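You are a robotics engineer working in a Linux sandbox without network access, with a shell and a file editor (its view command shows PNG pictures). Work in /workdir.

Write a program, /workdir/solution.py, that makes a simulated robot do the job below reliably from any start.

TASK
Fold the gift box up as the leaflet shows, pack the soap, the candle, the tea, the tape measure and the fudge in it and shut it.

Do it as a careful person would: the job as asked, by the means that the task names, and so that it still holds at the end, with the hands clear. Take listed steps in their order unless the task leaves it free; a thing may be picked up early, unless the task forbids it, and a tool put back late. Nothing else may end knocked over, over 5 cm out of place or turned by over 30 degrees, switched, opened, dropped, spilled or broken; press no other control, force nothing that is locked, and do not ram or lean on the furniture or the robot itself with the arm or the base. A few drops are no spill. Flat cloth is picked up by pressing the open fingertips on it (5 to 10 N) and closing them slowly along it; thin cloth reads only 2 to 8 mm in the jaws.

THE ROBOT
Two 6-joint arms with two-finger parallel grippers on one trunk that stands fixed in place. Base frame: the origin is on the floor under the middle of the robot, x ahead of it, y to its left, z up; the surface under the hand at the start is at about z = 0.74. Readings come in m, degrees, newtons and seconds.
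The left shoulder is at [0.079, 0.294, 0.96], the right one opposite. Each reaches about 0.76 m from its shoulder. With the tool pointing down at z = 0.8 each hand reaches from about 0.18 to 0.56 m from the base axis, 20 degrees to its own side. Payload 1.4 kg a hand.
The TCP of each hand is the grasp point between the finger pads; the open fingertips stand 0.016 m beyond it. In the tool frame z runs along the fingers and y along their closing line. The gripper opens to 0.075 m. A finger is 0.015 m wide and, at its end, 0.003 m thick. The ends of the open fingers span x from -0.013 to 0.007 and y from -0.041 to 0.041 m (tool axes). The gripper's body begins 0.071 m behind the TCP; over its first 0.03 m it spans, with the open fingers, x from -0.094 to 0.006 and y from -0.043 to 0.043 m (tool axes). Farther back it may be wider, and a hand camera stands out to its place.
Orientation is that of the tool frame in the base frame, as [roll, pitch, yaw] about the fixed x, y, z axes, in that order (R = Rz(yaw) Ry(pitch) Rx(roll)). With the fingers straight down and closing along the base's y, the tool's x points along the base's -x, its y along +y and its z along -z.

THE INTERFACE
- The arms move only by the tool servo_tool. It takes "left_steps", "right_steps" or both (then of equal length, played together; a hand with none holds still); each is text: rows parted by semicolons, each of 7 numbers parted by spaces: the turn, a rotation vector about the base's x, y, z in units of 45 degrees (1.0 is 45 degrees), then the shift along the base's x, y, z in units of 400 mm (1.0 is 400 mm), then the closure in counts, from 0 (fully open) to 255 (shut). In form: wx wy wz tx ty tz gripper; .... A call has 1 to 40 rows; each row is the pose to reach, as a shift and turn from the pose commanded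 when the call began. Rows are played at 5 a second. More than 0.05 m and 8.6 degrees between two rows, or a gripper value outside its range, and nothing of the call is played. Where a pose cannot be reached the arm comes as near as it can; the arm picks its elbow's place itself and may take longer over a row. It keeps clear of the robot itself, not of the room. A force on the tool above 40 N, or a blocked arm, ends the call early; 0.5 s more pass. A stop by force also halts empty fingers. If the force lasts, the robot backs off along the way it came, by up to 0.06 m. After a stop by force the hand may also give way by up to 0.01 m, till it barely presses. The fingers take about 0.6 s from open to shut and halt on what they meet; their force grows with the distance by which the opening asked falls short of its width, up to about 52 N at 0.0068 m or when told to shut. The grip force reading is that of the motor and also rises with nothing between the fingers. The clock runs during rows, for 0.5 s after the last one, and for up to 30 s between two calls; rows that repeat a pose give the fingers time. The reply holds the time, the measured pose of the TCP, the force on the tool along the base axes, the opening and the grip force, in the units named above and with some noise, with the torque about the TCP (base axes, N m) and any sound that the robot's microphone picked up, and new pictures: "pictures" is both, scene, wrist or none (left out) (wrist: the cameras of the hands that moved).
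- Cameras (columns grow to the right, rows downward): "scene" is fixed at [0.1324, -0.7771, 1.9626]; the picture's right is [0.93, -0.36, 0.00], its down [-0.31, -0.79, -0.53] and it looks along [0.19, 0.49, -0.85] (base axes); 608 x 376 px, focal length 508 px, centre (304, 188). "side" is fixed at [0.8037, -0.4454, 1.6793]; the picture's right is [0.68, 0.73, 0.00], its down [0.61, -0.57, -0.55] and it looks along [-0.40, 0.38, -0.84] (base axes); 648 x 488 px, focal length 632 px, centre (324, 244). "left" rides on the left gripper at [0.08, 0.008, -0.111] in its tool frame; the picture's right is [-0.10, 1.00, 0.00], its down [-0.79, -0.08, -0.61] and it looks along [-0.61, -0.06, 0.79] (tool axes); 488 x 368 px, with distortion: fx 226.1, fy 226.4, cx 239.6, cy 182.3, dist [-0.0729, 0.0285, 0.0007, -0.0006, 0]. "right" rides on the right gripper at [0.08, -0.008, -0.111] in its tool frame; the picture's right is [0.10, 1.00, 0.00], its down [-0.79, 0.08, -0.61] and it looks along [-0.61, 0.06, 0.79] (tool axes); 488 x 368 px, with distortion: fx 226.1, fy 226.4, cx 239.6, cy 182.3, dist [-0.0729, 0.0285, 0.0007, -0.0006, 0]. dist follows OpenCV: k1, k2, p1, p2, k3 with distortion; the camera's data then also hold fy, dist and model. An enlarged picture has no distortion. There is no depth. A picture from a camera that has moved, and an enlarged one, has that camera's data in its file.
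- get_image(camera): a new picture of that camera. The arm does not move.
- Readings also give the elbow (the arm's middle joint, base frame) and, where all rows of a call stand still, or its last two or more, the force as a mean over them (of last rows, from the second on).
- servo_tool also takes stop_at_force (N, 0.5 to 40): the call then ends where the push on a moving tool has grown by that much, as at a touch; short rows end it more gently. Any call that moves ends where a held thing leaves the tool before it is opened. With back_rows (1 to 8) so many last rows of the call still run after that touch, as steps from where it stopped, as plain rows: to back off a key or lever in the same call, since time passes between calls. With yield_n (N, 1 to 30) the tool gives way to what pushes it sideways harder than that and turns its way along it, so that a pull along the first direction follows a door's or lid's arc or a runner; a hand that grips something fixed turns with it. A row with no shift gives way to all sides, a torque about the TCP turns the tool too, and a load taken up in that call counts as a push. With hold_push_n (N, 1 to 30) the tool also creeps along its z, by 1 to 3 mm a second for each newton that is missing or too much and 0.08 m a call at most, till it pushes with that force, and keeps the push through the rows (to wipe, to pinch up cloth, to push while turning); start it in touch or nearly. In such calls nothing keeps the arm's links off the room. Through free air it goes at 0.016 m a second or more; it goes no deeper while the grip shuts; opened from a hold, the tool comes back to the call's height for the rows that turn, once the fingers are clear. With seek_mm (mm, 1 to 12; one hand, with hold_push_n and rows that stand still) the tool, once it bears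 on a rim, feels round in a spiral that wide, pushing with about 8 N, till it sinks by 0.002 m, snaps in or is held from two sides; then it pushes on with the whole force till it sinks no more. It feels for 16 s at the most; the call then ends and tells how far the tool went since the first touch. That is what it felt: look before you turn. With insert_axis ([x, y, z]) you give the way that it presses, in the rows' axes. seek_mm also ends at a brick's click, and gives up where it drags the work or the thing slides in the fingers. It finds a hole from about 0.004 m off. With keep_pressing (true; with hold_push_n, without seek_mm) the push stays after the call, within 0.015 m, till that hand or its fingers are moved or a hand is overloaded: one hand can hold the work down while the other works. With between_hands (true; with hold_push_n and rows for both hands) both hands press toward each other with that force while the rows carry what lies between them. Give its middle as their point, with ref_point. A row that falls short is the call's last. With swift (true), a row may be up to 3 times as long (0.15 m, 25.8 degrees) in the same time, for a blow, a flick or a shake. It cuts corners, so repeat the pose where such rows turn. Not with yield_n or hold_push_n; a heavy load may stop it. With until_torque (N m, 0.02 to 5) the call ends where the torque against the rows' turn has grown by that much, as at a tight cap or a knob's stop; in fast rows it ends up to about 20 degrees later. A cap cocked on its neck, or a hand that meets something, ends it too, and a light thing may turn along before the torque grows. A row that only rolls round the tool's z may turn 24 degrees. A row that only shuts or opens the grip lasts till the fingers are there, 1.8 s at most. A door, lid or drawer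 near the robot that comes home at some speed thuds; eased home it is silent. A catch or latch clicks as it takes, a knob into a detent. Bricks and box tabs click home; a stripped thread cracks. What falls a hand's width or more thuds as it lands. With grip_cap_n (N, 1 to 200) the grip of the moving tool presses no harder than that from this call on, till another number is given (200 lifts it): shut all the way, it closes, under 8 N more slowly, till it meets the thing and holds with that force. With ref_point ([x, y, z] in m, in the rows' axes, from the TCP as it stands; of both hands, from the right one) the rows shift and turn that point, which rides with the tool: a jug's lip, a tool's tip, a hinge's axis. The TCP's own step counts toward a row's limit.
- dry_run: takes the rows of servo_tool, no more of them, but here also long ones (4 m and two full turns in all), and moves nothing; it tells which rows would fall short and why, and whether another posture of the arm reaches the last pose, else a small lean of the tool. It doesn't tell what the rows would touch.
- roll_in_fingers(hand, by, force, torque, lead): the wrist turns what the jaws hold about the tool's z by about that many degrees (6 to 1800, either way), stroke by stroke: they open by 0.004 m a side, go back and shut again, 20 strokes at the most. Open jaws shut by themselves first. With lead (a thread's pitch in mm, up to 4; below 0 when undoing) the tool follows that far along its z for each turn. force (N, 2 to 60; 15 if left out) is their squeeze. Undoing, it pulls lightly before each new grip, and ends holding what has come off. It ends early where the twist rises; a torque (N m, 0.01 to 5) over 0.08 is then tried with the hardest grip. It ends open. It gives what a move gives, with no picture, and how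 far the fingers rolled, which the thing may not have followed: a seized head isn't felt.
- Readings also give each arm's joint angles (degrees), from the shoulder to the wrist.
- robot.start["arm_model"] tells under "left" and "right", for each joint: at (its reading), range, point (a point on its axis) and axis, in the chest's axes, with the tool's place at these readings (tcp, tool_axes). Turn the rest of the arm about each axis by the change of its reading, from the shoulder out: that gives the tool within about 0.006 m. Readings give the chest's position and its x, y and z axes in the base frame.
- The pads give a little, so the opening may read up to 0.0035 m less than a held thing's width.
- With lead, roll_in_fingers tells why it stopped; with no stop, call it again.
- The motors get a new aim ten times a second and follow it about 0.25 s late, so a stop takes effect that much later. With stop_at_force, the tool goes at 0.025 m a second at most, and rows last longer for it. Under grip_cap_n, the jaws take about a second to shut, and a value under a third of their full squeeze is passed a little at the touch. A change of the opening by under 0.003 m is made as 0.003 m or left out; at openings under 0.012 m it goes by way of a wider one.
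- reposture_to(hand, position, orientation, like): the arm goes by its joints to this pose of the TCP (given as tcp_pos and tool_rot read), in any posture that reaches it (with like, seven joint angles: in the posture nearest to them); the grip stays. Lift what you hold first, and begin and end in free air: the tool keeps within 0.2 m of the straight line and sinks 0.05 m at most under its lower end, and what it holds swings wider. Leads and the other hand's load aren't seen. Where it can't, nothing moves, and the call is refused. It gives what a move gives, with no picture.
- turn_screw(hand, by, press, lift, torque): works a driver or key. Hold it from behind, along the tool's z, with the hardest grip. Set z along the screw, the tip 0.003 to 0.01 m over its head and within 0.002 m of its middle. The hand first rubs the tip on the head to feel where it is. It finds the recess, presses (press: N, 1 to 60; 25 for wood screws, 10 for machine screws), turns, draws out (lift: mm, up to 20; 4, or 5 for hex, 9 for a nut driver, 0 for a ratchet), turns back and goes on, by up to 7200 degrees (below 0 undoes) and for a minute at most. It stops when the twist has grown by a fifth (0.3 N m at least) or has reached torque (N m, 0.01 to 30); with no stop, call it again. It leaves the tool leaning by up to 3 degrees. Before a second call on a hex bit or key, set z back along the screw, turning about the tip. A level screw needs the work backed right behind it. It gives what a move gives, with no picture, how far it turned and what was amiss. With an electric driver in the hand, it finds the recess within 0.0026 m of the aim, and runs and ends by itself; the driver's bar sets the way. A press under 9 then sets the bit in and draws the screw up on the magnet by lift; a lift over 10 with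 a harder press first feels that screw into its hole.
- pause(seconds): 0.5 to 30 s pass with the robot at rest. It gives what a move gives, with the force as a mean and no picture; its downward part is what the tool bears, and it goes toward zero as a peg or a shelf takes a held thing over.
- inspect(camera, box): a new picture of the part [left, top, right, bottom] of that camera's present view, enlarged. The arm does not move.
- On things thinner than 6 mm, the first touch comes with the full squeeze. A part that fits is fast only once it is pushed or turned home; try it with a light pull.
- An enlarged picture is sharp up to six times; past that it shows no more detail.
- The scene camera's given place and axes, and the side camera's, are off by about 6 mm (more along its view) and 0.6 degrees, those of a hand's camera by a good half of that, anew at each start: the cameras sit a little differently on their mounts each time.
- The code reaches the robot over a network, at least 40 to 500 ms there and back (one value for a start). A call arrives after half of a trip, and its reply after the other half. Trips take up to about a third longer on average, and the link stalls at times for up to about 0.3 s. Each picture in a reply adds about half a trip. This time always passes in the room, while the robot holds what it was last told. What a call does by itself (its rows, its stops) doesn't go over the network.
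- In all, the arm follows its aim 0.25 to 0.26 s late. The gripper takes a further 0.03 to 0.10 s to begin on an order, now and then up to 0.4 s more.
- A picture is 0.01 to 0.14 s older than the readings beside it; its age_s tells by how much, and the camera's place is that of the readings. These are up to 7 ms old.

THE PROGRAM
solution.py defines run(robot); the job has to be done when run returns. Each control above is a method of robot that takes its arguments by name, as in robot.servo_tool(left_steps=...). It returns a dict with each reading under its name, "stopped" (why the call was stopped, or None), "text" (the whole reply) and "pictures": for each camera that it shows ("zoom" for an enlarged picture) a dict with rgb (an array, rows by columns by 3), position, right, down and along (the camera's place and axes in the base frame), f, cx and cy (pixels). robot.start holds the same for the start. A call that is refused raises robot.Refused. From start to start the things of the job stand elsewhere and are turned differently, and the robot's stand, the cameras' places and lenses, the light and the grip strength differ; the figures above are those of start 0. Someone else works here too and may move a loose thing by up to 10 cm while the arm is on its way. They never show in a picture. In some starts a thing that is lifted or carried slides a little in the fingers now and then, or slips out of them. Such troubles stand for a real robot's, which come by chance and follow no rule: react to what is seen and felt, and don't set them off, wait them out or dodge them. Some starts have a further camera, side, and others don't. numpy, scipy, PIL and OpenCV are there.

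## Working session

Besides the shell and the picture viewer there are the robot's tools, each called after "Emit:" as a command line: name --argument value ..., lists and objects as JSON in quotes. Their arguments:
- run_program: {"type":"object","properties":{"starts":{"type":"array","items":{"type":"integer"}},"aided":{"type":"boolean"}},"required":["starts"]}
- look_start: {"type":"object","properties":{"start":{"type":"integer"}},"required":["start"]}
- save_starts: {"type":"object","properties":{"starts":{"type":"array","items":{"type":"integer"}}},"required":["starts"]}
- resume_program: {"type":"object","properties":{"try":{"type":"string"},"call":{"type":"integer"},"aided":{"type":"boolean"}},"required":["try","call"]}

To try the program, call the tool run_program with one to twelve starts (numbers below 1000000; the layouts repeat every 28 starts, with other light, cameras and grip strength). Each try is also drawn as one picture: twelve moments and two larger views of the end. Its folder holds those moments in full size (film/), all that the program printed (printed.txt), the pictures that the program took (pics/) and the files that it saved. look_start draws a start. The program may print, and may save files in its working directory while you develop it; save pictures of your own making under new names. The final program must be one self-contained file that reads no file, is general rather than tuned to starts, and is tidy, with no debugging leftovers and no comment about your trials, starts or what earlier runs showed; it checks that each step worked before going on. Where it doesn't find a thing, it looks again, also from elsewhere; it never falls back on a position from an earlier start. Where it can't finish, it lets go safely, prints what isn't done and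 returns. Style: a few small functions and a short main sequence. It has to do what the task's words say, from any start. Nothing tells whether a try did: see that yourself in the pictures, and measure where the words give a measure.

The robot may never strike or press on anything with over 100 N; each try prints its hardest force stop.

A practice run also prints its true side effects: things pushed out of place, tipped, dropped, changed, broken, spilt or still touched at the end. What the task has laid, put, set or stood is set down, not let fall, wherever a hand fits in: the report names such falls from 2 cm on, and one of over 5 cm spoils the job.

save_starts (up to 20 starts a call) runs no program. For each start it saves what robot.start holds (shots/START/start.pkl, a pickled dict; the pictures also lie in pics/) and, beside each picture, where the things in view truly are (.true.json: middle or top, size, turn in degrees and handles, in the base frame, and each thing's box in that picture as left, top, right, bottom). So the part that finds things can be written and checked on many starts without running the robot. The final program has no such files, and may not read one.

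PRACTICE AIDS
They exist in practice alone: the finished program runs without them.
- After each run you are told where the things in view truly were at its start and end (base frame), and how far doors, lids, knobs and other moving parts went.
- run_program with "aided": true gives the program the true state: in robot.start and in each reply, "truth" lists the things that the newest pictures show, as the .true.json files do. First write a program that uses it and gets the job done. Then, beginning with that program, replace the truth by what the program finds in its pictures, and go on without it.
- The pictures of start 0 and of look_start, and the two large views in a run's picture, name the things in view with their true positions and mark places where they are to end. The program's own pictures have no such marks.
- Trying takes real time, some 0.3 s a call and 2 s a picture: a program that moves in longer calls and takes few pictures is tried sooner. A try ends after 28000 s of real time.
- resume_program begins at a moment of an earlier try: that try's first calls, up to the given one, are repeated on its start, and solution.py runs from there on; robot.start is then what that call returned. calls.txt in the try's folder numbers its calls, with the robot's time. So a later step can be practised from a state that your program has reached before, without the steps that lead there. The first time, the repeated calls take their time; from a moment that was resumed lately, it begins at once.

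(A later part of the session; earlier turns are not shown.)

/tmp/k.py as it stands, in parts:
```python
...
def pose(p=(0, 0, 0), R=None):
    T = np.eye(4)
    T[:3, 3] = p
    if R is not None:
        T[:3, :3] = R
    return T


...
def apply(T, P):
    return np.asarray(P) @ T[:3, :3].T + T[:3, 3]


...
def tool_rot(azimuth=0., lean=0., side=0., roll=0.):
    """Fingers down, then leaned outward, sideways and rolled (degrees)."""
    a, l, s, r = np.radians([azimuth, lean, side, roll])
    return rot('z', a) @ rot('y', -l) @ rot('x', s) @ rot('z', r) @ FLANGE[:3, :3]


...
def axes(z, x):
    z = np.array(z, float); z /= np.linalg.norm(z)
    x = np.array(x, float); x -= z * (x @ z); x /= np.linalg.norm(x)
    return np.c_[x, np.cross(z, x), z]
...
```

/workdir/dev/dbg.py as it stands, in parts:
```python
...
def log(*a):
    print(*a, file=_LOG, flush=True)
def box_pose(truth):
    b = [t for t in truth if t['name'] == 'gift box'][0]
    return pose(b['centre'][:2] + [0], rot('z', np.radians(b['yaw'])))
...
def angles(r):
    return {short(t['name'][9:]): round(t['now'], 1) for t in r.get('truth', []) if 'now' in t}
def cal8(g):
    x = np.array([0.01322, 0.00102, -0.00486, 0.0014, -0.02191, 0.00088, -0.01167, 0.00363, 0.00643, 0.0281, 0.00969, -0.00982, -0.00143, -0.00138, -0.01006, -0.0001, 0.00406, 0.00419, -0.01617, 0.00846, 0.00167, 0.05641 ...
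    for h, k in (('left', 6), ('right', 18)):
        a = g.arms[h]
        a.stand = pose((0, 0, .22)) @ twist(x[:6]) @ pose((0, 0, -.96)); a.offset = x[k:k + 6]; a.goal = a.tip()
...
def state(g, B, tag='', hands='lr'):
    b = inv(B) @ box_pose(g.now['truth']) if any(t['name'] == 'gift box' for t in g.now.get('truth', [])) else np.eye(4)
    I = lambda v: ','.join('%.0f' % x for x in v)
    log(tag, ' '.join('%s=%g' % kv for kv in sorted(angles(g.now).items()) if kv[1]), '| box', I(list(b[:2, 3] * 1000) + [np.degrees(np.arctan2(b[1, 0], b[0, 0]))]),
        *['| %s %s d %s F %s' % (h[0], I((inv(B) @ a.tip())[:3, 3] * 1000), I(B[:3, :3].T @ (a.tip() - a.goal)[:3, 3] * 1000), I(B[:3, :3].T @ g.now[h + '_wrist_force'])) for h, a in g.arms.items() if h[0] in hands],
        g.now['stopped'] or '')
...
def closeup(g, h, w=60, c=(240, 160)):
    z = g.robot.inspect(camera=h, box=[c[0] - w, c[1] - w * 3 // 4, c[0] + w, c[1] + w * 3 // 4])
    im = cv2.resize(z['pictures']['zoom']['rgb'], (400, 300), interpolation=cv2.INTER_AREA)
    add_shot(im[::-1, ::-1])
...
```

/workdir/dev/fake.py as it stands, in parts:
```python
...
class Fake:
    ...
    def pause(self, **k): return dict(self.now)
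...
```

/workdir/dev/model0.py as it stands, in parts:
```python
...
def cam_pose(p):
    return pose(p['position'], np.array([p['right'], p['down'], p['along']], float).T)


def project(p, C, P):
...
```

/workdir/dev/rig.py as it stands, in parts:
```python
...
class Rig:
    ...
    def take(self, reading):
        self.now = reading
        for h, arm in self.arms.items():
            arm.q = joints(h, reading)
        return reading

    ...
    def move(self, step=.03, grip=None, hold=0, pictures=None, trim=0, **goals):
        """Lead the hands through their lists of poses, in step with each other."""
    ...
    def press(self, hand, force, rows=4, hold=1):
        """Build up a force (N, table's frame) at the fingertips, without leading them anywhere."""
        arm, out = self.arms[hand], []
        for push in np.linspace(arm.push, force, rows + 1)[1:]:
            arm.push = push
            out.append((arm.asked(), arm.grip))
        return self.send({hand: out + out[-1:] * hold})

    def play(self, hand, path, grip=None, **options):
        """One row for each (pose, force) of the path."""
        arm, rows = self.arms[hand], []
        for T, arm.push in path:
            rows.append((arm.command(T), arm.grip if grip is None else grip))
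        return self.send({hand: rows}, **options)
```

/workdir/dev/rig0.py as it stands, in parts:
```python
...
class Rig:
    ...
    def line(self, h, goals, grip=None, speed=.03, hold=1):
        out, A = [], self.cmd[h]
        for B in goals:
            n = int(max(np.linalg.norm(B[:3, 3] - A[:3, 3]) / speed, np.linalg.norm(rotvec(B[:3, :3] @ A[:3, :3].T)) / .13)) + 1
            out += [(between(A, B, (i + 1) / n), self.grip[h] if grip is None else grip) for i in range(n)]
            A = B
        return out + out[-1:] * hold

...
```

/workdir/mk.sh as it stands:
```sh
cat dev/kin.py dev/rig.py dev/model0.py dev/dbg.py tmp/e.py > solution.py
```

View /workdir/tmp/a.png

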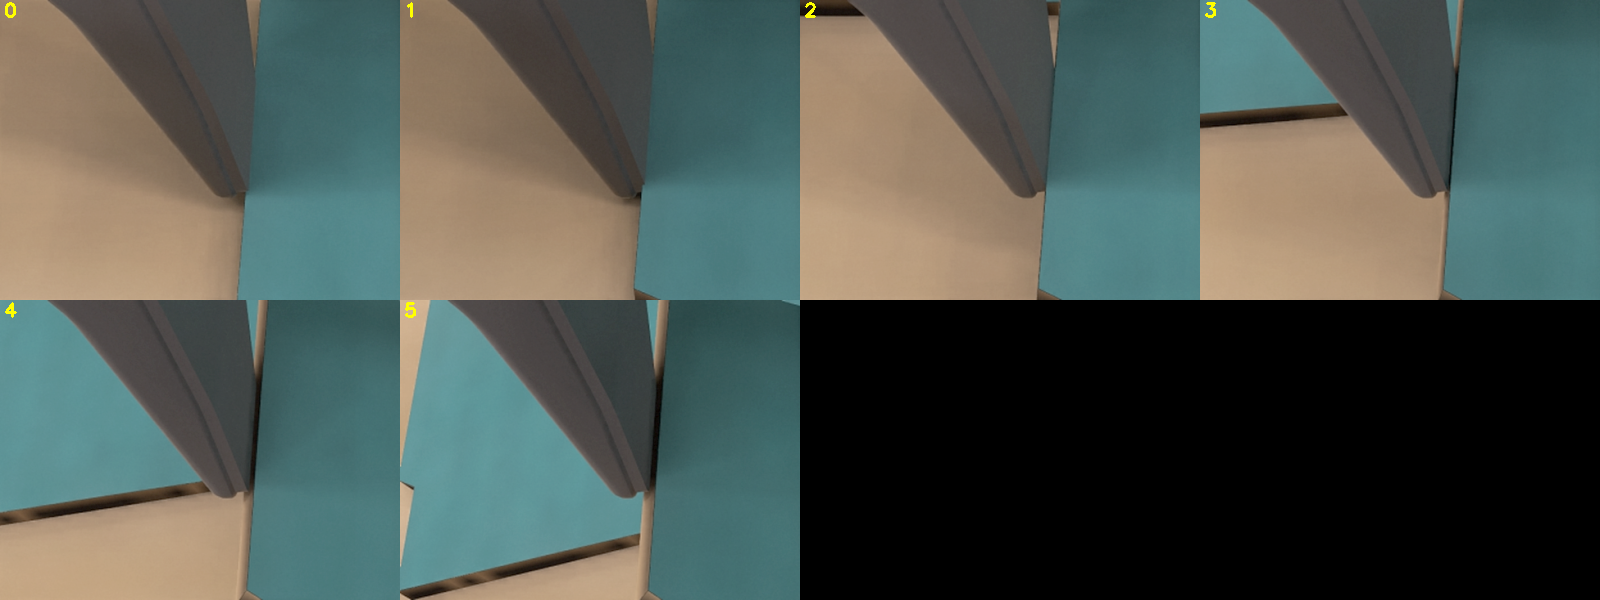

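```bash
cd /workdir; cat > tmp/e.py <<'E'
def run(robot):
    g = Rig(robot); cal8(g)
    B = box_pose(robot.start['truth'])
    L, R = g.arms['left'], g.arms['right']
    def P(x, y, z, M): return pose(apply(B, np.array([x, y, z]) / 1000), M)
    Mp = B[:3, :3] @ axes((-.1, -.55, -1), (1, 0, 0))
    g.move(left=pose((.33, .25, .15), tool_rot(0, 0)))
    g.move(right=P(90, 84, 40, Mp), grip=255, hold=1, pictures='scene')
    g.move(right=P(90, 84, 6, Mp), step=.006, hold=1)
    g.press('right', (0, 0, -20)); state(g, B, 'pin')
    N, k = 8, 0
    def Q(y, z, lean):
        s = np.radians(lean)
        Ml = B[:3, :3] @ axes((0, np.sin(s), -np.cos(s)), (1, 0, 0))
        off = 38.5 * (B[:3, :3].T @ Ml)[:, 1] * (L.grip == 0); off *= np.sign(off[1])
        return P(108 + off[0], y + off[1], z + off[2], Ml)
    A = lambda a, r, lean: Q(-88 - r * np.cos(np.radians(a)), 1.5 + r * np.sin(np.radians(a)), lean)
    c = (302, 160)
    g.move(left=Q(-157, 40, 8), grip=0); g.move(left=Q(-157, 12, 8), step=.01); g.move(left=Q(-157, 0, 8), step=.003, hold=1); g.move(left=Q(-147, 0, 8), step=.002)
    g.press('left', B[:3, :3] @ (0, N, -2)); state(g, B, 'N %d k %g' % (N, k), 'l'); closeup(g, 'left', 25, c)
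    a0 = 0
    for a1 in (12, 28, 44, 56):
        g.play('left', [(A(a, 60, 8), B[:3, :3] @ (0, N * np.cos(np.radians(a)), -N * np.sin(np.radians(a)))) for a in np.arange(a0 + 4, a1 + 1, 4)], pictures='wrist')
        a0 = a1; state(g, B, '   up %d' % a1, 'l'); closeup(g, 'left', 25, c)
    g.press('left', (0, 0, 0))
    g.move(left=A(a0, 90, 8), pictures='wrist'); state(g, B, '   off', 'l')
    g.take(robot.pause(seconds=10)); state(g, B, 'wait', 'l')
    g.move(left=Q(-175, 80, 50), grip=255); g.move(left=Q(-175, 5, 50)); g.move(left=A(5, 48, 50), step=.01); state(g, B, 'under', 'l')
    for a1, wait in ((70, 0), (90, 0), (90, 10), (105, 0)):
        g.move(left=[A(a, 48, 50) for a in range(20, a1 + 1, 5)], step=.01, hold=1, pictures='wrist'); state(g, B, '   push %d' % a1, 'l')
        if wait: robot.pause(seconds=wait)
        g.move(left=[A(a, 48, 50) for a in range(a1, 10, -5)], step=.01, hold=1, pictures='wrist'); state(g, B, '   back', 'l')
    for k in range(3):
        g.take(robot.pause(seconds=20)); state(g, B, 'wait', 'l')
E
sh mk.sh; python3 dev/fake.py 8
```

```text
ok 26
```

Emit:
run_program --starts '[8]' --aided true

```text
start 8: the program ran to its end; ended at 146 s after 36 calls; force stops 0; side effects: gift box is still touched; gift box right side is still touched; picture: runs/021_start8/film.png
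truly, at the start (base frame, m): gift box middle [0.424, 0.001, 0.741], turned -173.0 degrees; soap middle [0.319, 0.248, 0.75], turned 177.0 degrees; gift box inside top [0.424, -0.001, 0.743], turned -173.0 degrees; candle middle [0.412, 0.268, 0.75], turned 73.0 degrees; tea middle [0.542, 0.242, 0.75], turned -84.0 degrees; tape measure middle [0.35, -0.38, 0.749], turned 42.0 degrees; fudge middle [0.391, -0.501, 0.75], turned 57.0 degrees; gift box right lid wing middle [0.353, -0.241, 0.741], turned to 0.0 degrees (shut 90.0, open 0.0); gift box right back ear middle [0.329, -0.128, 0.741], turned to 0.0 degrees (shut 90.0, open 0.0); gift box lid middle [0.453, -0.224, 0.741], turned to 0.0 degrees (shut 90.0, open 0.0); gift box back wall middle [0.439, -0.114, 0.741], turned to -0.0 degrees (shut 90.0, open 0.0); gift box right side middle [0.313, -0.013, 0.741], turned to 0.0 degrees (shut 90.0, open 0.0); gift box lid flap middle [0.467, -0.33, 0.741], turned to 0.0 degrees (shut 90.0, open 0.0); gift box left lid wing middle [0.554, -0.214, 0.741], turned to 0.0 degrees (shut 90.0, open 0.0); gift box left back ear middle [0.549, -0.099, 0.741], turned to 0.0 degrees (shut 90.0, open 0.0); gift box left side middle [0.534, 0.016, 0.741], turned to 0.0 degrees (shut 90.0, open 0.0)
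truly, at the end (base frame, m): gift box middle [0.423, 0.001, 0.741], turned -173.0 degrees; soap middle [0.319, 0.248, 0.75], turned 177.0 degrees; gift box inside top [0.423, -0.001, 0.743], turned -173.0 degrees; candle middle [0.412, 0.268, 0.75], turned 73.0 degrees; tea middle [0.542, 0.242, 0.75], turned -84.0 degrees; tape measure middle [0.35, -0.38, 0.749], turned 42.0 degrees; fudge middle [0.391, -0.501, 0.75], turned 57.0 degrees; gift box right back ear middle [0.328, -0.128, 0.742], turned to 0.5 degrees (shut 90.0, open 0.0); gift box right front ear middle [0.3, 0.089, 0.767], turned to 58.7 degrees (shut 90.0, open 0.0); gift box right side middle [0.313, -0.013, 0.741], turned to 0.1 degrees (shut 90.0, open 0.0); gift box back wall middle [0.438, -0.114, 0.741], turned to 0.1 degrees (shut 90.0, open 0.0); gift box wall top middle [0.404, 0.144, 0.742], turned to -0.0 degrees (shut 90.0, open 0.0); gift box inner wall middle [0.401, 0.171, 0.742], turned to -0.0 degrees (shut 90.0, open 0.0); gift box front wall middle [0.408, 0.116, 0.742], turned to -0.0 degrees (shut 90.0, open 0.0); gift box right lid wing middle [0.352, -0.241, 0.742], turned to 0.0 degrees (shut 90.0, open 0.0); gift box lid middle [0.452, -0.224, 0.742], turned to -0.1 degrees (shut 90.0, open 0.0)
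truly, parts that move: gift box right lid wing turns from 90 (shut) to 0 (open) degrees: 0 at the start, 0 to 0 on the way, 0 at the end; gift box right back ear turns from 90 (shut) to 0 (open) degrees: 0 at the start, 0 to 0.5 on the way, 0.5 at the end; gift box lid turns from 90 (shut) to 0 (open) degrees: 0 at the start, -0.1 to 0 on the way, -0.1 at the end; gift box back wall turns from 90 (shut) to 0 (open) degrees: -0 at the start, -0 to 0.1 on the way, 0.1 at the end; gift box right side turns from 90 (shut) to 0 (open) degrees: 0 at the start, 0 to 0.1 on the way, 0.1 at the end; gift box lid flap turns from 90 (shut) to 0 (open) degrees: 0 at the start, 0 to 0 on the way, 0 at the end; gift box left lid wing turns from 90 (shut) to 0 (open) degrees: 0 at the start, 0 to 0 on the way, 0 at the end; gift box left back ear turns from 90 (shut) to 0 (open) degrees: 0 at the start, 0 to 0 on the way, 0 at the end
```

```bash
cd /workdir; d=$(ls -d runs/* | tail -1); cat $d/out.txt; cp $d/sheet.png tmp/a.png
```

```text
pin BW=0.1 LID=-0.1 RBE=0.1 | box 0,0,-0 | l 62,-256,150 d -1,3,0 F 2,-1,-1 | r 95,85,-0 d 5,1,-6 F -2,0,20 
N 8 k 0 BW=0.1 LID=-0.1 RBE=0.3 | box 0,0,-0 | l 106,-107,6 d -2,2,1 F 1,-9,3 
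   up 12 BW=0.1 LID=-0.1 RBE=0.3 RFE=9.5 | box 0,0,-0 | l 106,-107,16 d -2,1,-3 F -0,-7,-0 
   up 28 BW=0.1 LID=-0.1 RBE=0.3 RFE=25.4 | box 0,0,-0 | l 107,-103,32 d -1,0,-3 F -0,-7,1 
   up 44 BW=0.1 LID=-0.1 RBE=0.3 RFE=39.7 | box 0,0,-0 | l 106,-95,44 d -2,-2,-4 F -1,-5,1 
   up 56 BW=0.1 LID=-0.1 RBE=0.3 RFE=50.2 | box 0,0,-0 | l 107,-87,51 d -1,-4,-5 F 1,-6,3 
   off BW=0.1 LID=-0.1 RBE=0.4 RFE=22.1 | box 0,0,-0 | l 104,-99,83 d -4,1,1 F -1,1,1 
wait BW=0.1 LID=-0.1 RBE=0.4 RFE=22.1 | box 0,0,-0 | l 109,-104,84 d 1,-4,2 F -1,1,-0 
under BW=0.1 LID=-0.1 RBE=0.4 RFE=22.1 | box 1,-0,-0 | l 112,-137,4 d 4,-1,-2 F -0,-1,1 
   push 70 BW=0.1 LID=-0.1 RBE=0.4 RFE=71.4 RS=0.1 | box 1,-0,-0 | l 108,-106,45 d -0,-2,-2 F 0,-1,-1 
   back BW=0.1 LID=-0.1 RBE=0.4 RFE=34.7 RS=0.1 | box 1,-0,-0 | l 104,-133,13 d -4,1,-1 F 1,1,1 
   push 90 BW=0.1 LID=-0.1 RBE=0.4 RFE=92.6 RS=0.1 | box 1,-0,-0 | l 107,-89,50 d -1,-1,1 F 1,-1,1 
   back BW=0.1 LID=-0.1 RBE=0.4 RFE=46.3 RS=0.1 | box 1,-0,-0 | l 102,-133,14 d -6,1,-0 F 0,-1,1 
   push 90 BW=0.1 LID=-0.1 RBE=0.4 RFE=93.8 RS=0.1 | box 1,-0,-0 | l 105,-87,50 d -3,1,1 F 1,-2,0 
   back BW=0.1 LID=-0.1 RBE=0.5 RFE=55.3 RS=0.1 | box 1,-0,-0 | l 102,-133,14 d -6,1,0 F 2,0,2 
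   push 105 BW=0.1 LID=-0.1 RBE=0.5 RFE=107.3 RS=0.1 | box 1,-0,-0 | l 106,-76,48 d -2,-1,0 F 2,-2,2 
   back BW=0.1 LID=-0.1 RBE=0.5 RFE=58.8 RS=0.1 | box 1,-0,-0 | l 103,-133,14 d -5,1,0 F 1,1,2 
wait BW=0.1 LID=-0.1 RBE=0.5 RFE=58.8 RS=0.1 | box 1,-0,-0 | l 102,-133,14 d -6,1,0 F 0,0,0 
wait BW=0.1 LID=-0.1 RBE=0.5 RFE=58.7 RS=0.1 | box 1,-0,-0 | l 100,-133,14 d -8,1,0 F 0,-0,2 
wait BW=0.1 LID=-0.1 RBE=0.5 RFE=58.7 RS=0.1 | box 1,-0,-0 | l 99,-133,14 d -9,1,1 F 0,-1,1 
```

```bash
cd /workdir; python3 - <<'E'
s=open('tmp/e.py').read()
i=s.index("    for a1, wait in ((70")
s=s[:i]+'''    def st(tag): log(tag, g.now['time_s'], angles(g.now).get('RFE'), angles(g.now).get('RS'), g.now['left_wrist_force'], g.now['stopped'] or '')
    for a1, wait in ((90, 0), (90, 3), (90, 7), (90, 20), (90, 30), (90, 60), (120, 0), (135, 0), (150, 0), (150, 10), (165, 0)):
        ln = lambda a: 50 - max(0, a - 90) * .5
        g.move(left=[A(a, 48, ln(a)) for a in range(20, a1 + 1, 5)], step=.02, hold=1, pictures='wrist'); st('   push %d' % a1)
        if a1 > 130: closeup(g, 'left', 100)
        while wait > 0: g.take(robot.pause(seconds=min(wait, 30))); wait -= 30; st('   held')
        g.move(left=[A(a, 48, ln(a)) for a in range(a1, 10, -5)], step=.02, hold=1, pictures='wrist'); st('back')
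    for k in range(2):
        g.take(robot.pause(seconds=30)); st('wait')
'''
s=s.replace("; closeup(g, 'left', 25, c)","")
open('tmp/e.py','w').write(s)
E
sh mk.sh; python3 dev/fake.py 8
```

```text
ok 40
```

Emit:
run_program --starts '[8]' --aided true

```text
start 8: the program ran to its end; ended at 348 s after 54 calls; force stops 0; side effects: gift box is still touched; gift box right side is still touched; picture: runs/022_start8/film.png
truly, at the start (base frame, m): gift box middle [0.424, 0.001, 0.741], turned -173.0 degrees; soap middle [0.319, 0.248, 0.75], turned 177.0 degrees; gift box inside top [0.424, -0.001, 0.743], turned -173.0 degrees; candle middle [0.412, 0.268, 0.75], turned 73.0 degrees; tea middle [0.542, 0.242, 0.75], turned -84.0 degrees; tape measure middle [0.35, -0.38, 0.749], turned 42.0 degrees; fudge middle [0.391, -0.501, 0.75], turned 57.0 degrees; gift box right lid wing middle [0.353, -0.241, 0.741], turned to 0.0 degrees (shut 90.0, open 0.0); gift box right back ear middle [0.329, -0.128, 0.741], turned to 0.0 degrees (shut 90.0, open 0.0); gift box lid middle [0.453, -0.224, 0.741], turned to 0.0 degrees (shut 90.0, open 0.0); gift box back wall middle [0.439, -0.114, 0.741], turned to -0.0 degrees (shut 90.0, open 0.0); gift box right side middle [0.313, -0.013, 0.741], turned to 0.0 degrees (shut 90.0, open 0.0); gift box lid flap middle [0.467, -0.33, 0.741], turned to 0.0 degrees (shut 90.0, open 0.0); gift box left lid wing middle [0.554, -0.214, 0.741], turned to 0.0 degrees (shut 90.0, open 0.0); gift box left back ear middle [0.549, -0.099, 0.741], turned to 0.0 degrees (shut 90.0, open 0.0); gift box left side middle [0.534, 0.016, 0.741], turned to 0.0 degrees (shut 90.0, open 0.0)
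truly, at the end (base frame, m): gift box middle [0.422, 0.001, 0.741], turned -173.0 degrees; soap middle [0.319, 0.248, 0.75], turned 177.0 degrees; gift box inside top [0.422, 0.0, 0.743], turned -173.0 degrees; candle middle [0.412, 0.268, 0.75], turned 73.0 degrees; tea middle [0.542, 0.242, 0.75], turned -84.0 degrees; tape measure middle [0.35, -0.38, 0.749], turned 42.0 degrees; fudge middle [0.391, -0.501, 0.75], turned 57.0 degrees; gift box right back ear middle [0.326, -0.127, 0.742], turned to 0.7 degrees (shut 90.0, open 0.0); gift box right front ear middle [0.301, 0.072, 0.771], turned to 95.7 degrees (shut 90.0, open 0.0); gift box right side middle [0.311, -0.013, 0.741], turned to 0.1 degrees (shut 90.0, open 0.0); gift box back wall middle [0.436, -0.114, 0.741], turned to 0.1 degrees (shut 90.0, open 0.0); gift box wall top middle [0.403, 0.144, 0.742], turned to -0.0 degrees (shut 90.0, open 0.0); gift box front wall middle [0.407, 0.117, 0.742], turned to -0.0 degrees (shut 90.0, open 0.0); gift box inner wall middle [0.4, 0.172, 0.742], turned to -0.0 degrees (shut 90.0, open 0.0); gift box right lid wing middle [0.35, -0.24, 0.742], turned to 0.0 degrees (shut 90.0, open 0.0); gift box lid middle [0.45, -0.224, 0.742], turned to -0.1 degrees (shut 90.0, open 0.0)
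truly, parts that move: gift box right lid wing turns from 90 (shut) to 0 (open) degrees: 0 at the start, 0 to 0 on the way, 0 at the end; gift box right back ear turns from 90 (shut) to 0 (open) degrees: 0 at the start, 0 to 0.7 on the way, 0.7 at the end; gift box lid turns from 90 (shut) to 0 (open) degrees: 0 at the start, -0.1 to 0 on the way, -0.1 at the end; gift box back wall turns from 90 (shut) to 0 (open) degrees: -0 at the start, -0 to 0.1 on the way, 0.1 at the end; gift box right side turns from 90 (shut) to 0 (open) degrees: 0 at the start, 0 to 0.1 on the way, 0.1 at the end; gift box lid flap turns from 90 (shut) to 0 (open) degrees: 0 at the start, 0 to 0 on the way, 0 at the end; gift box left lid wing turns from 90 (shut) to 0 (open) degrees: 0 at the start, 0 to 0 on the way, 0 at the end; gift box left back ear turns from 90 (shut) to 0 (open) degrees: 0 at the start, 0 to 0 on the way, 0 at the end
```

```bash
cd /workdir; d=$(ls -d runs/* | tail -1); tail -n +6 $d/out.txt; cp $d/sheet.png tmp/a.png
```

```text
   up 56 BW=0.1 LID=-0.1 RBE=0.3 RFE=50.3 | box 0,0,-0 | l 107,-88,51 d -1,-4,-6 F -0,-5,4 
   off BW=0.1 LID=-0.1 RBE=0.4 RFE=21.7 | box 0,0,-0 | l 104,-99,83 d -4,1,2 F -1,1,2 
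wait BW=0.1 LID=-0.1 RBE=0.4 RFE=21.7 | box 0,0,-0 | l 109,-103,84 d 1,-3,3 F -1,1,-0 
under BW=0.1 LID=-0.1 RBE=0.4 RFE=21.7 | box 0,0,-0 | l 115,-137,3 d 7,-1,-2 F -1,-0,-0 
   push 90 44.5 92.8 0.1 [-1.9, 1.8, 0.8] 
back 48.6 46.5 0.1 [-1.1, -0.2, 0.8] 
   push 90 52.6 92.9 0.1 [-2.0, 1.4, 1.1] 
   held 56.3 93.3 0.1 [-1.2, 1.2, 1.3] 
back 60.4 52.7 0.1 [-1.0, 0.4, 2.4] 
   push 90 64.3 94.3 0.1 [-1.3, 1.2, 0.4] 
   held 72.0 95.3 0.1 [-1.9, 0.8, 1.6] 
back 76.1 55.1 0.1 [-0.7, -0.6, 1.7] 
   push 90 80.0 93.0 0.1 [-0.5, 0.7, 1.1] 
   held 100.7 94.7 0.1 [-0.7, 0.9, 0.7] 
back 104.8 55.1 0.1 [-1.4, -1.2, 1.5] 
   push 90 108.7 95.0 0.1 [-0.4, 1.6, 0.7] 
   held 139.4 97.5 0.1 [-1.6, 1.4, 1.7] 
back 143.5 56.7 0.1 [-1.4, -0.5, 1.9] 
   push 90 147.4 94.9 0.1 [-1.3, 0.8, 1.0] 
   held 178.1 97.2 0.1 [-0.7, 1.3, 1.2] 
   held 208.8 98.3 0.1 [-0.8, -0.2, 0.5] 
back 212.8 57.2 0.1 [-1.8, 0.5, 1.6] 
   push 120 218.0 122.7 0.1 [-1.8, 1.2, 1.3] 
back 223.3 65.1 0.1 [-1.2, 0.7, 2.1] 
   push 135 229.1 136.9 0.1 [-2.0, 1.4, 1.7] 
back 235.2 73.9 0.1 [-1.3, 0.3, 0.3] 
   push 150 241.6 152.6 0.1 [-1.2, 0.8, 1.1] 
back 248.3 83.3 0.1 [-1.0, -0.5, 0.6] 
   push 150 254.7 152.7 0.1 [-1.8, 1.9, 1.3] 
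   held 265.6 153.0 0.1 [-1.3, 1.0, 1.3] 
back 272.1 91.6 0.1 [-1.0, -1.0, 1.2] 
   push 165 279.2 164.7 0.1 [-1.4, 1.4, 1.2] 
back 286.6 95.7 0.1 [-1.7, -0.4, 1.5] 
wait 317.3 95.7 0.1 [-0.2, 0.0, 1.4] 
wait 347.9 95.7 0.1 [-0.2, 0.6, 0.3] 
```

```bash
cd /workdir; cat > tmp/e.py <<'E'
def run(robot):
    g = Rig(robot); cal8(g)
    B = box_pose(robot.start['truth'])
    L, R = g.arms['left'], g.arms['right']
    def P(x, y, z, M): return pose(apply(B, np.array([x, y, z]) / 1000), M)
    Mp = B[:3, :3] @ axes((-.3, -.4, -1), (1, 0, 0))
    g.move(left=pose((.38, .25, .15), tool_rot(0, 0)))
    g.move(right=P(10, 50, 40, Mp), grip=255, hold=1, pictures='scene')
    g.move(right=P(10, 50, 6, Mp), step=.006, hold=1)
    g.press('right', (0, 0, -20)); state(g, B, 'pin')
    for N, lean in ((5, 8), (9, 8), (9, 20), (9, 0)):
        B = box_pose(g.now['truth'])
        def Q(y, z, lean):
            s = np.radians(lean)
            Ml = B[:3, :3] @ axes((0, np.sin(s), -np.cos(s)), (1, 0, 0))
            off = 38.5 * (B[:3, :3].T @ Ml)[:, 1] * (L.grip == 0); off *= np.sign(off[1])
            return P(5 + off[0], y + off[1], z + off[2], Ml)
        A = lambda a, r, lean: Q(-135 - r * np.cos(np.radians(a)), 1.5 + r * np.sin(np.radians(a)), lean)
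        c = (302, 160); l0 = max(lean, 4)
        g.move(left=Q(-203, 40, l0), grip=0); g.move(left=Q(-203, 12, l0), step=.01); g.move(left=Q(-203, 0, l0), step=.003, hold=1); g.move(left=Q(-193, 0, l0), step=.002)
        g.press('left', B[:3, :3] @ (0, N, -2)); state(g, B, 'N %d lean %g' % (N, lean), 'l'); closeup(g, 'left', 25, c)
        a0 = 0
        for a1 in (8, 16, 24, 32, 40, 52, 64):
            g.play('left', [(A(a, 59, l0 - (lean == 0) * a * .6), B[:3, :3] @ (0, N * np.cos(np.radians(a)), -N * np.sin(np.radians(a)))) for a in np.arange(a0 + 4, a1 + 1, 4)], pictures='wrist')
            a0 = a1; state(g, B, '   up %d' % a1, 'l')
            if sum(angles(g.now).get(k, 0) for k in ('FW', 'WT', 'IW')) < a1 / 2.5: break
            if a1 in (16, 40, 64): closeup(g, 'left', 25, c)
        g.press('left', (0, 0, 0))
        g.move(left=A(a0, 90, l0), pictures='wrist'); state(g, B, '   off', 'l')
        if sum(angles(g.now).get(k, 0) for k in ('FW', 'WT', 'IW')) > 8: break
E
sh mk.sh; python3 dev/fake.py 8; sed -i "s/if kv\[1\])/if abs(kv[1]) > .6)/" dev/dbg.py; sh mk.sh
```

```text
ok 36
```

Emit:
run_program --starts '[8]' --aided true

```text
start 8: the program ran to its end; ended at 84 s after 69 calls; force stops 0; side effects: gift box is still touched; picture: runs/023_start8/film.png
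truly, at the start (base frame, m): gift box middle [0.424, 0.001, 0.741], turned -173.0 degrees; soap middle [0.319, 0.248, 0.75], turned 177.0 degrees; gift box inside top [0.424, -0.001, 0.743], turned -173.0 degrees; candle middle [0.412, 0.268, 0.75], turned 73.0 degrees; tea middle [0.542, 0.242, 0.75], turned -84.0 degrees; tape measure middle [0.35, -0.38, 0.749], turned 42.0 degrees; fudge middle [0.391, -0.501, 0.75], turned 57.0 degrees; gift box right lid wing middle [0.353, -0.241, 0.741], turned to 0.0 degrees (shut 90.0, open 0.0); gift box right back ear middle [0.329, -0.128, 0.741], turned to 0.0 degrees (shut 90.0, open 0.0); gift box lid middle [0.453, -0.224, 0.741], turned to 0.0 degrees (shut 90.0, open 0.0); gift box back wall middle [0.439, -0.114, 0.741], turned to -0.0 degrees (shut 90.0, open 0.0); gift box right side middle [0.313, -0.013, 0.741], turned to 0.0 degrees (shut 90.0, open 0.0); gift box lid flap middle [0.467, -0.33, 0.741], turned to 0.0 degrees (shut 90.0, open 0.0); gift box left lid wing middle [0.554, -0.214, 0.741], turned to 0.0 degrees (shut 90.0, open 0.0); gift box left back ear middle [0.549, -0.099, 0.741], turned to 0.0 degrees (shut 90.0, open 0.0); gift box left side middle [0.534, 0.016, 0.741], turned to 0.0 degrees (shut 90.0, open 0.0)
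truly, at the end (base frame, m): gift box middle [0.423, 0.0, 0.741], turned -173.0 degrees; soap middle [0.319, 0.248, 0.75], turned 177.0 degrees; gift box inside top [0.424, -0.001, 0.743], turned -173.0 degrees; candle middle [0.412, 0.268, 0.75], turned 73.0 degrees; tea middle [0.542, 0.242, 0.75], turned -84.0 degrees; tape measure middle [0.35, -0.38, 0.749], turned 42.0 degrees; fudge middle [0.391, -0.501, 0.75], turned 57.0 degrees; gift box back wall middle [0.439, -0.115, 0.741], turned to 0.1 degrees (shut 90.0, open 0.0); gift box inner wall middle [0.401, 0.17, 0.742], turned to -0.2 degrees (shut 90.0, open 0.0); gift box wall top middle [0.405, 0.143, 0.742], turned to 1.5 degrees (shut 90.0, open 0.0); gift box front wall middle [0.408, 0.116, 0.742], turned to -0.0 degrees (shut 90.0, open 0.0); gift box right side middle [0.313, -0.014, 0.742], turned to 0.1 degrees (shut 90.0, open 0.0); gift box right back ear middle [0.328, -0.129, 0.742], turned to 0.1 degrees (shut 90.0, open 0.0); gift box left side middle [0.534, 0.015, 0.742], turned to 0.1 degrees (shut 90.0, open 0.0); gift box left back ear middle [0.549, -0.1, 0.742], turned to 0.1 degrees (shut 90.0, open 0.0); gift box right front ear middle [0.298, 0.102, 0.742], turned to -0.0 degrees (shut 90.0, open 0.0)
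truly, parts that move: gift box right lid wing turns from 90 (shut) to 0 (open) degrees: 0 at the start, 0 to 0 on the way, 0 at the end; gift box right back ear turns from 90 (shut) to 0 (open) degrees: 0 at the start, 0 to 0.1 on the way, 0.1 at the end; gift box lid turns from 90 (shut) to 0 (open) degrees: 0 at the start, 0 to 0 on the way, -0 at the end; gift box back wall turns from 90 (shut) to 0 (open) degrees: -0 at the start, -0 to 0.1 on the way, 0.1 at the end; gift box right side turns from 90 (shut) to 0 (open) degrees: 0 at the start, 0 to 0.1 on the way, 0.1 at the end; gift box lid flap turns from 90 (shut) to 0 (open) degrees: 0 at the start, 0 to 0 on the way, 0 at the end; gift box left lid wing turns from 90 (shut) to 0 (open) degrees: 0 at the start, 0 to 0 on the way, 0 at the end; gift box left back ear turns from 90 (shut) to 0 (open) degrees: 0 at the start, 0 to 0.1 on the way, 0.1 at the end
```

```bash
cd /workdir; d=$(ls -d runs/* | tail -1); cat $d/out.txt; cp $d/sheet.png tmp/a.png
```

```text
pin  | box 0,0,-0 | l 13,-250,150 d -0,2,-0 F 2,-1,-1 | r 19,50,-2 d 9,-0,-8 F -1,0,20 
N 5 lean 8  | box 0,0,-0 | l 5,-154,6 d -0,1,0 F 1,-6,3 
   up 8 FW=3.2 IW=1 WT=1.4 | box 0,0,-0 | l 6,-153,15 d 1,2,-1 F -0,-3,-1 
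   up 16 FW=5.2 IW=2.5 WT=3 | box 0,0,-0 | l 5,-153,21 d -0,0,-2 F 0,-5,-1 
   up 24 FW=7.1 IW=3.8 WT=4.4 | box 0,0,-0 | l 5,-153,26 d -0,-2,-5 F -1,-5,-2 
   up 32 FW=9.5 IW=5.4 WT=6.2 | box 0,0,-0 | l 5,-150,33 d -0,-4,-5 F -0,-4,-2 
   up 40 FW=11.4 IW=6.7 WT=7.6 | box 0,0,-0 | l 5,-148,38 d 0,-6,-7 F -1,-5,-2 
   up 52  | box 0,0,-0 | l 7,-127,47 d 2,6,-7 F -1,-0,-1 
   off  | box 0,0,-0 | l 3,-153,77 d -2,-1,-1 F -2,2,-0 
N 9 lean 8  | box 0,0,-0 | l 6,-153,6 d 1,2,1 F 1,-9,1 
   up 8 FW=2.7 IW=0.7 WT=1.1 | box 0,0,-0 | l 8,-152,13 d 3,3,-2 F 1,-7,-2 
   up 16 FW=4 IW=2.6 WT=3.1 | box 0,0,-0 | l 7,-152,19 d 2,1,-4 F 0,-9,-0 
   up 24 FW=5.2 IW=5.2 WT=5.7 | box 0,0,-0 | l 7,-151,25 d 2,-0,-5 F -0,-10,-1 
   up 32 FW=7.4 IW=6.4 WT=7.1 | box 0,0,-0 | l 7,-149,31 d 2,-2,-8 F -0,-8,-0 
   up 40 FW=8.8 IW=7.3 WT=8.1 | box 0,0,-0 | l 7,-148,34 d 2,-6,-11 F 0,-8,-0 
   up 52 FW=11.6 IW=9 WT=10 | box 0,0,-0 | l 7,-145,41 d 2,-12,-13 F 0,-7,0 
   up 64  | box 0,0,-0 | l 9,-117,48 d 4,6,-12 F 2,-1,-0 
   off  | box 0,0,-0 | l -1,-135,90 d -6,1,2 F 0,0,-0 
N 9 lean 20  | box 0,0,-0 | l 2,-155,14 d -3,2,1 F 2,-8,5 
   up 8 FW=2.7 IW=0.9 WT=1.2 | box 0,0,-0 | l 2,-155,22 d -3,3,-1 F 1,-6,-1 
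   up 16 FW=4.1 IW=2.5 WT=2.9 | box 0,0,-0 | l 3,-154,26 d -2,1,-4 F 1,-6,-0 
   up 24 FW=5.5 IW=4.3 WT=4.8 | box 0,0,-0 | l 2,-153,32 d -3,-0,-6 F -1,-7,-1 
   up 32 FW=7.3 IW=5.9 WT=6.5 | box 1,-0,-0 | l 3,-151,38 d -2,-3,-8 F -1,-7,-0 
   up 40 FW=8.5 IW=6.8 WT=7.5 | box 1,-0,-0 | l 3,-150,41 d -2,-6,-12 F -1,-7,-1 
   up 52  | box 1,-0,-0 | l 9,-130,49 d 4,5,-12 F 0,1,-1 
   off  | box 1,-0,-0 | l -0,-154,89 d -5,0,3 F 0,1,-1 
N 9 lean 0  | box 0,0,-0 | l 5,-152,2 d -0,3,-1 F 2,-8,2 
   up 8 FW=2.5 IW=0.7 WT=1.1 | box 0,0,-0 | l 5,-151,6 d -0,4,-3 F 2,-10,0 
   up 16 FW=3.7 IW=2.7 WT=3.1 | box 0,1,-0 | l 5,-151,8 d -0,3,-6 F 1,-10,1 
   up 24 FW=5 IW=5.3 WT=5.9 | box 0,1,-0 | l 4,-149,12 d -1,2,-6 F 1,-10,1 
   up 32 FW=5.6 IW=8.9 WT=9.7 | box 0,1,-0 | l 5,-148,16 d -0,0,-7 F 2,-10,3 
   up 40 FW=6.8 IW=11.8 WT=12.9 | box 0,1,-0 | l 4,-146,19 d -1,-2,-8 F 1,-10,5 
   up 52 WT=1.5 | box 0,1,-0 | l 3,-123,18 d -2,14,-13 F 3,-7,3 
   off WT=1.5 | box 0,1,-0 | l 6,-157,76 d 1,-5,1 F -2,1,0 
```

```bash
cd /workdir; cat > tmp/ortho2.py <<'E'
import sys, pickle, json, numpy as np, cv2
sys.path.insert(0,'dev')
from kin import *
exec(open('dev/model0.py').read())
tiles=[]
for n in range(28):
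    s=pickle.load(open(f'shots/{n}/start.pkl','rb'))
    tr={}
    import glob
    for f in glob.glob(f'shots/{n}/pics/*.true.json'):
        for t in json.load(open(f))['things']: tr[t['name']]=t
    b=tr['gift box']
    X,Y=np.meshgrid(np.arange(.95,-.05,-.005),np.arange(.75,-.75,-.005),indexing='ij')
    P=np.stack([X,Y,0*X+.74],-1)
    out=None
    for cam in ('scene','side'):
        if cam not in s['pictures']: continue
        p=s['pictures'][cam]; uv=project(p,cam_pose(p),P).astype(np.float32)
        im=cv2.remap(p['rgb'],uv[...,0],uv[...,1],cv2.INTER_LINEAR)
        if out is None: out=im
        else:
            f=lambda i:(i.max(2).astype(int)-i.min(2))
            out=np.where((f(out)<20)[...,None]&(f(im)>25)[...,None]|(out.max(2)==0)[...,None],im,out)
    out=np.ascontiguousarray((255*(out/255.)**.8).astype(np.uint8))
    px=lambda x,y:(int((.75-y)/.005),int((.95-x)/.005))
    for y in (.3,-.3):
        cv2.circle(out,px(.06,y),3,(255,0,0),-1); cv2.circle(out,px(.06,y),100,(255,0,0),1)
    cv2.line(out,px(.17,.4),px(.17,-.4),(255,255,0),1)
    cv2.putText(out,'%d (%.2f,%.2f) %d'%(n,b['centre'][0],b['centre'][1],b['yaw']),(2,12),0,.45,(255,255,0),1)
    tiles.append(out)
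cv2.imwrite('tmp/a.png',np.vstack([np.hstack(tiles[i:i+5]+[0*tiles[0]]*(5-len(tiles[i:i+5]))) for i in range(0,28,5)])[...,::-1])
E
python3 tmp/ortho2.py
```

```text
(no output)
```

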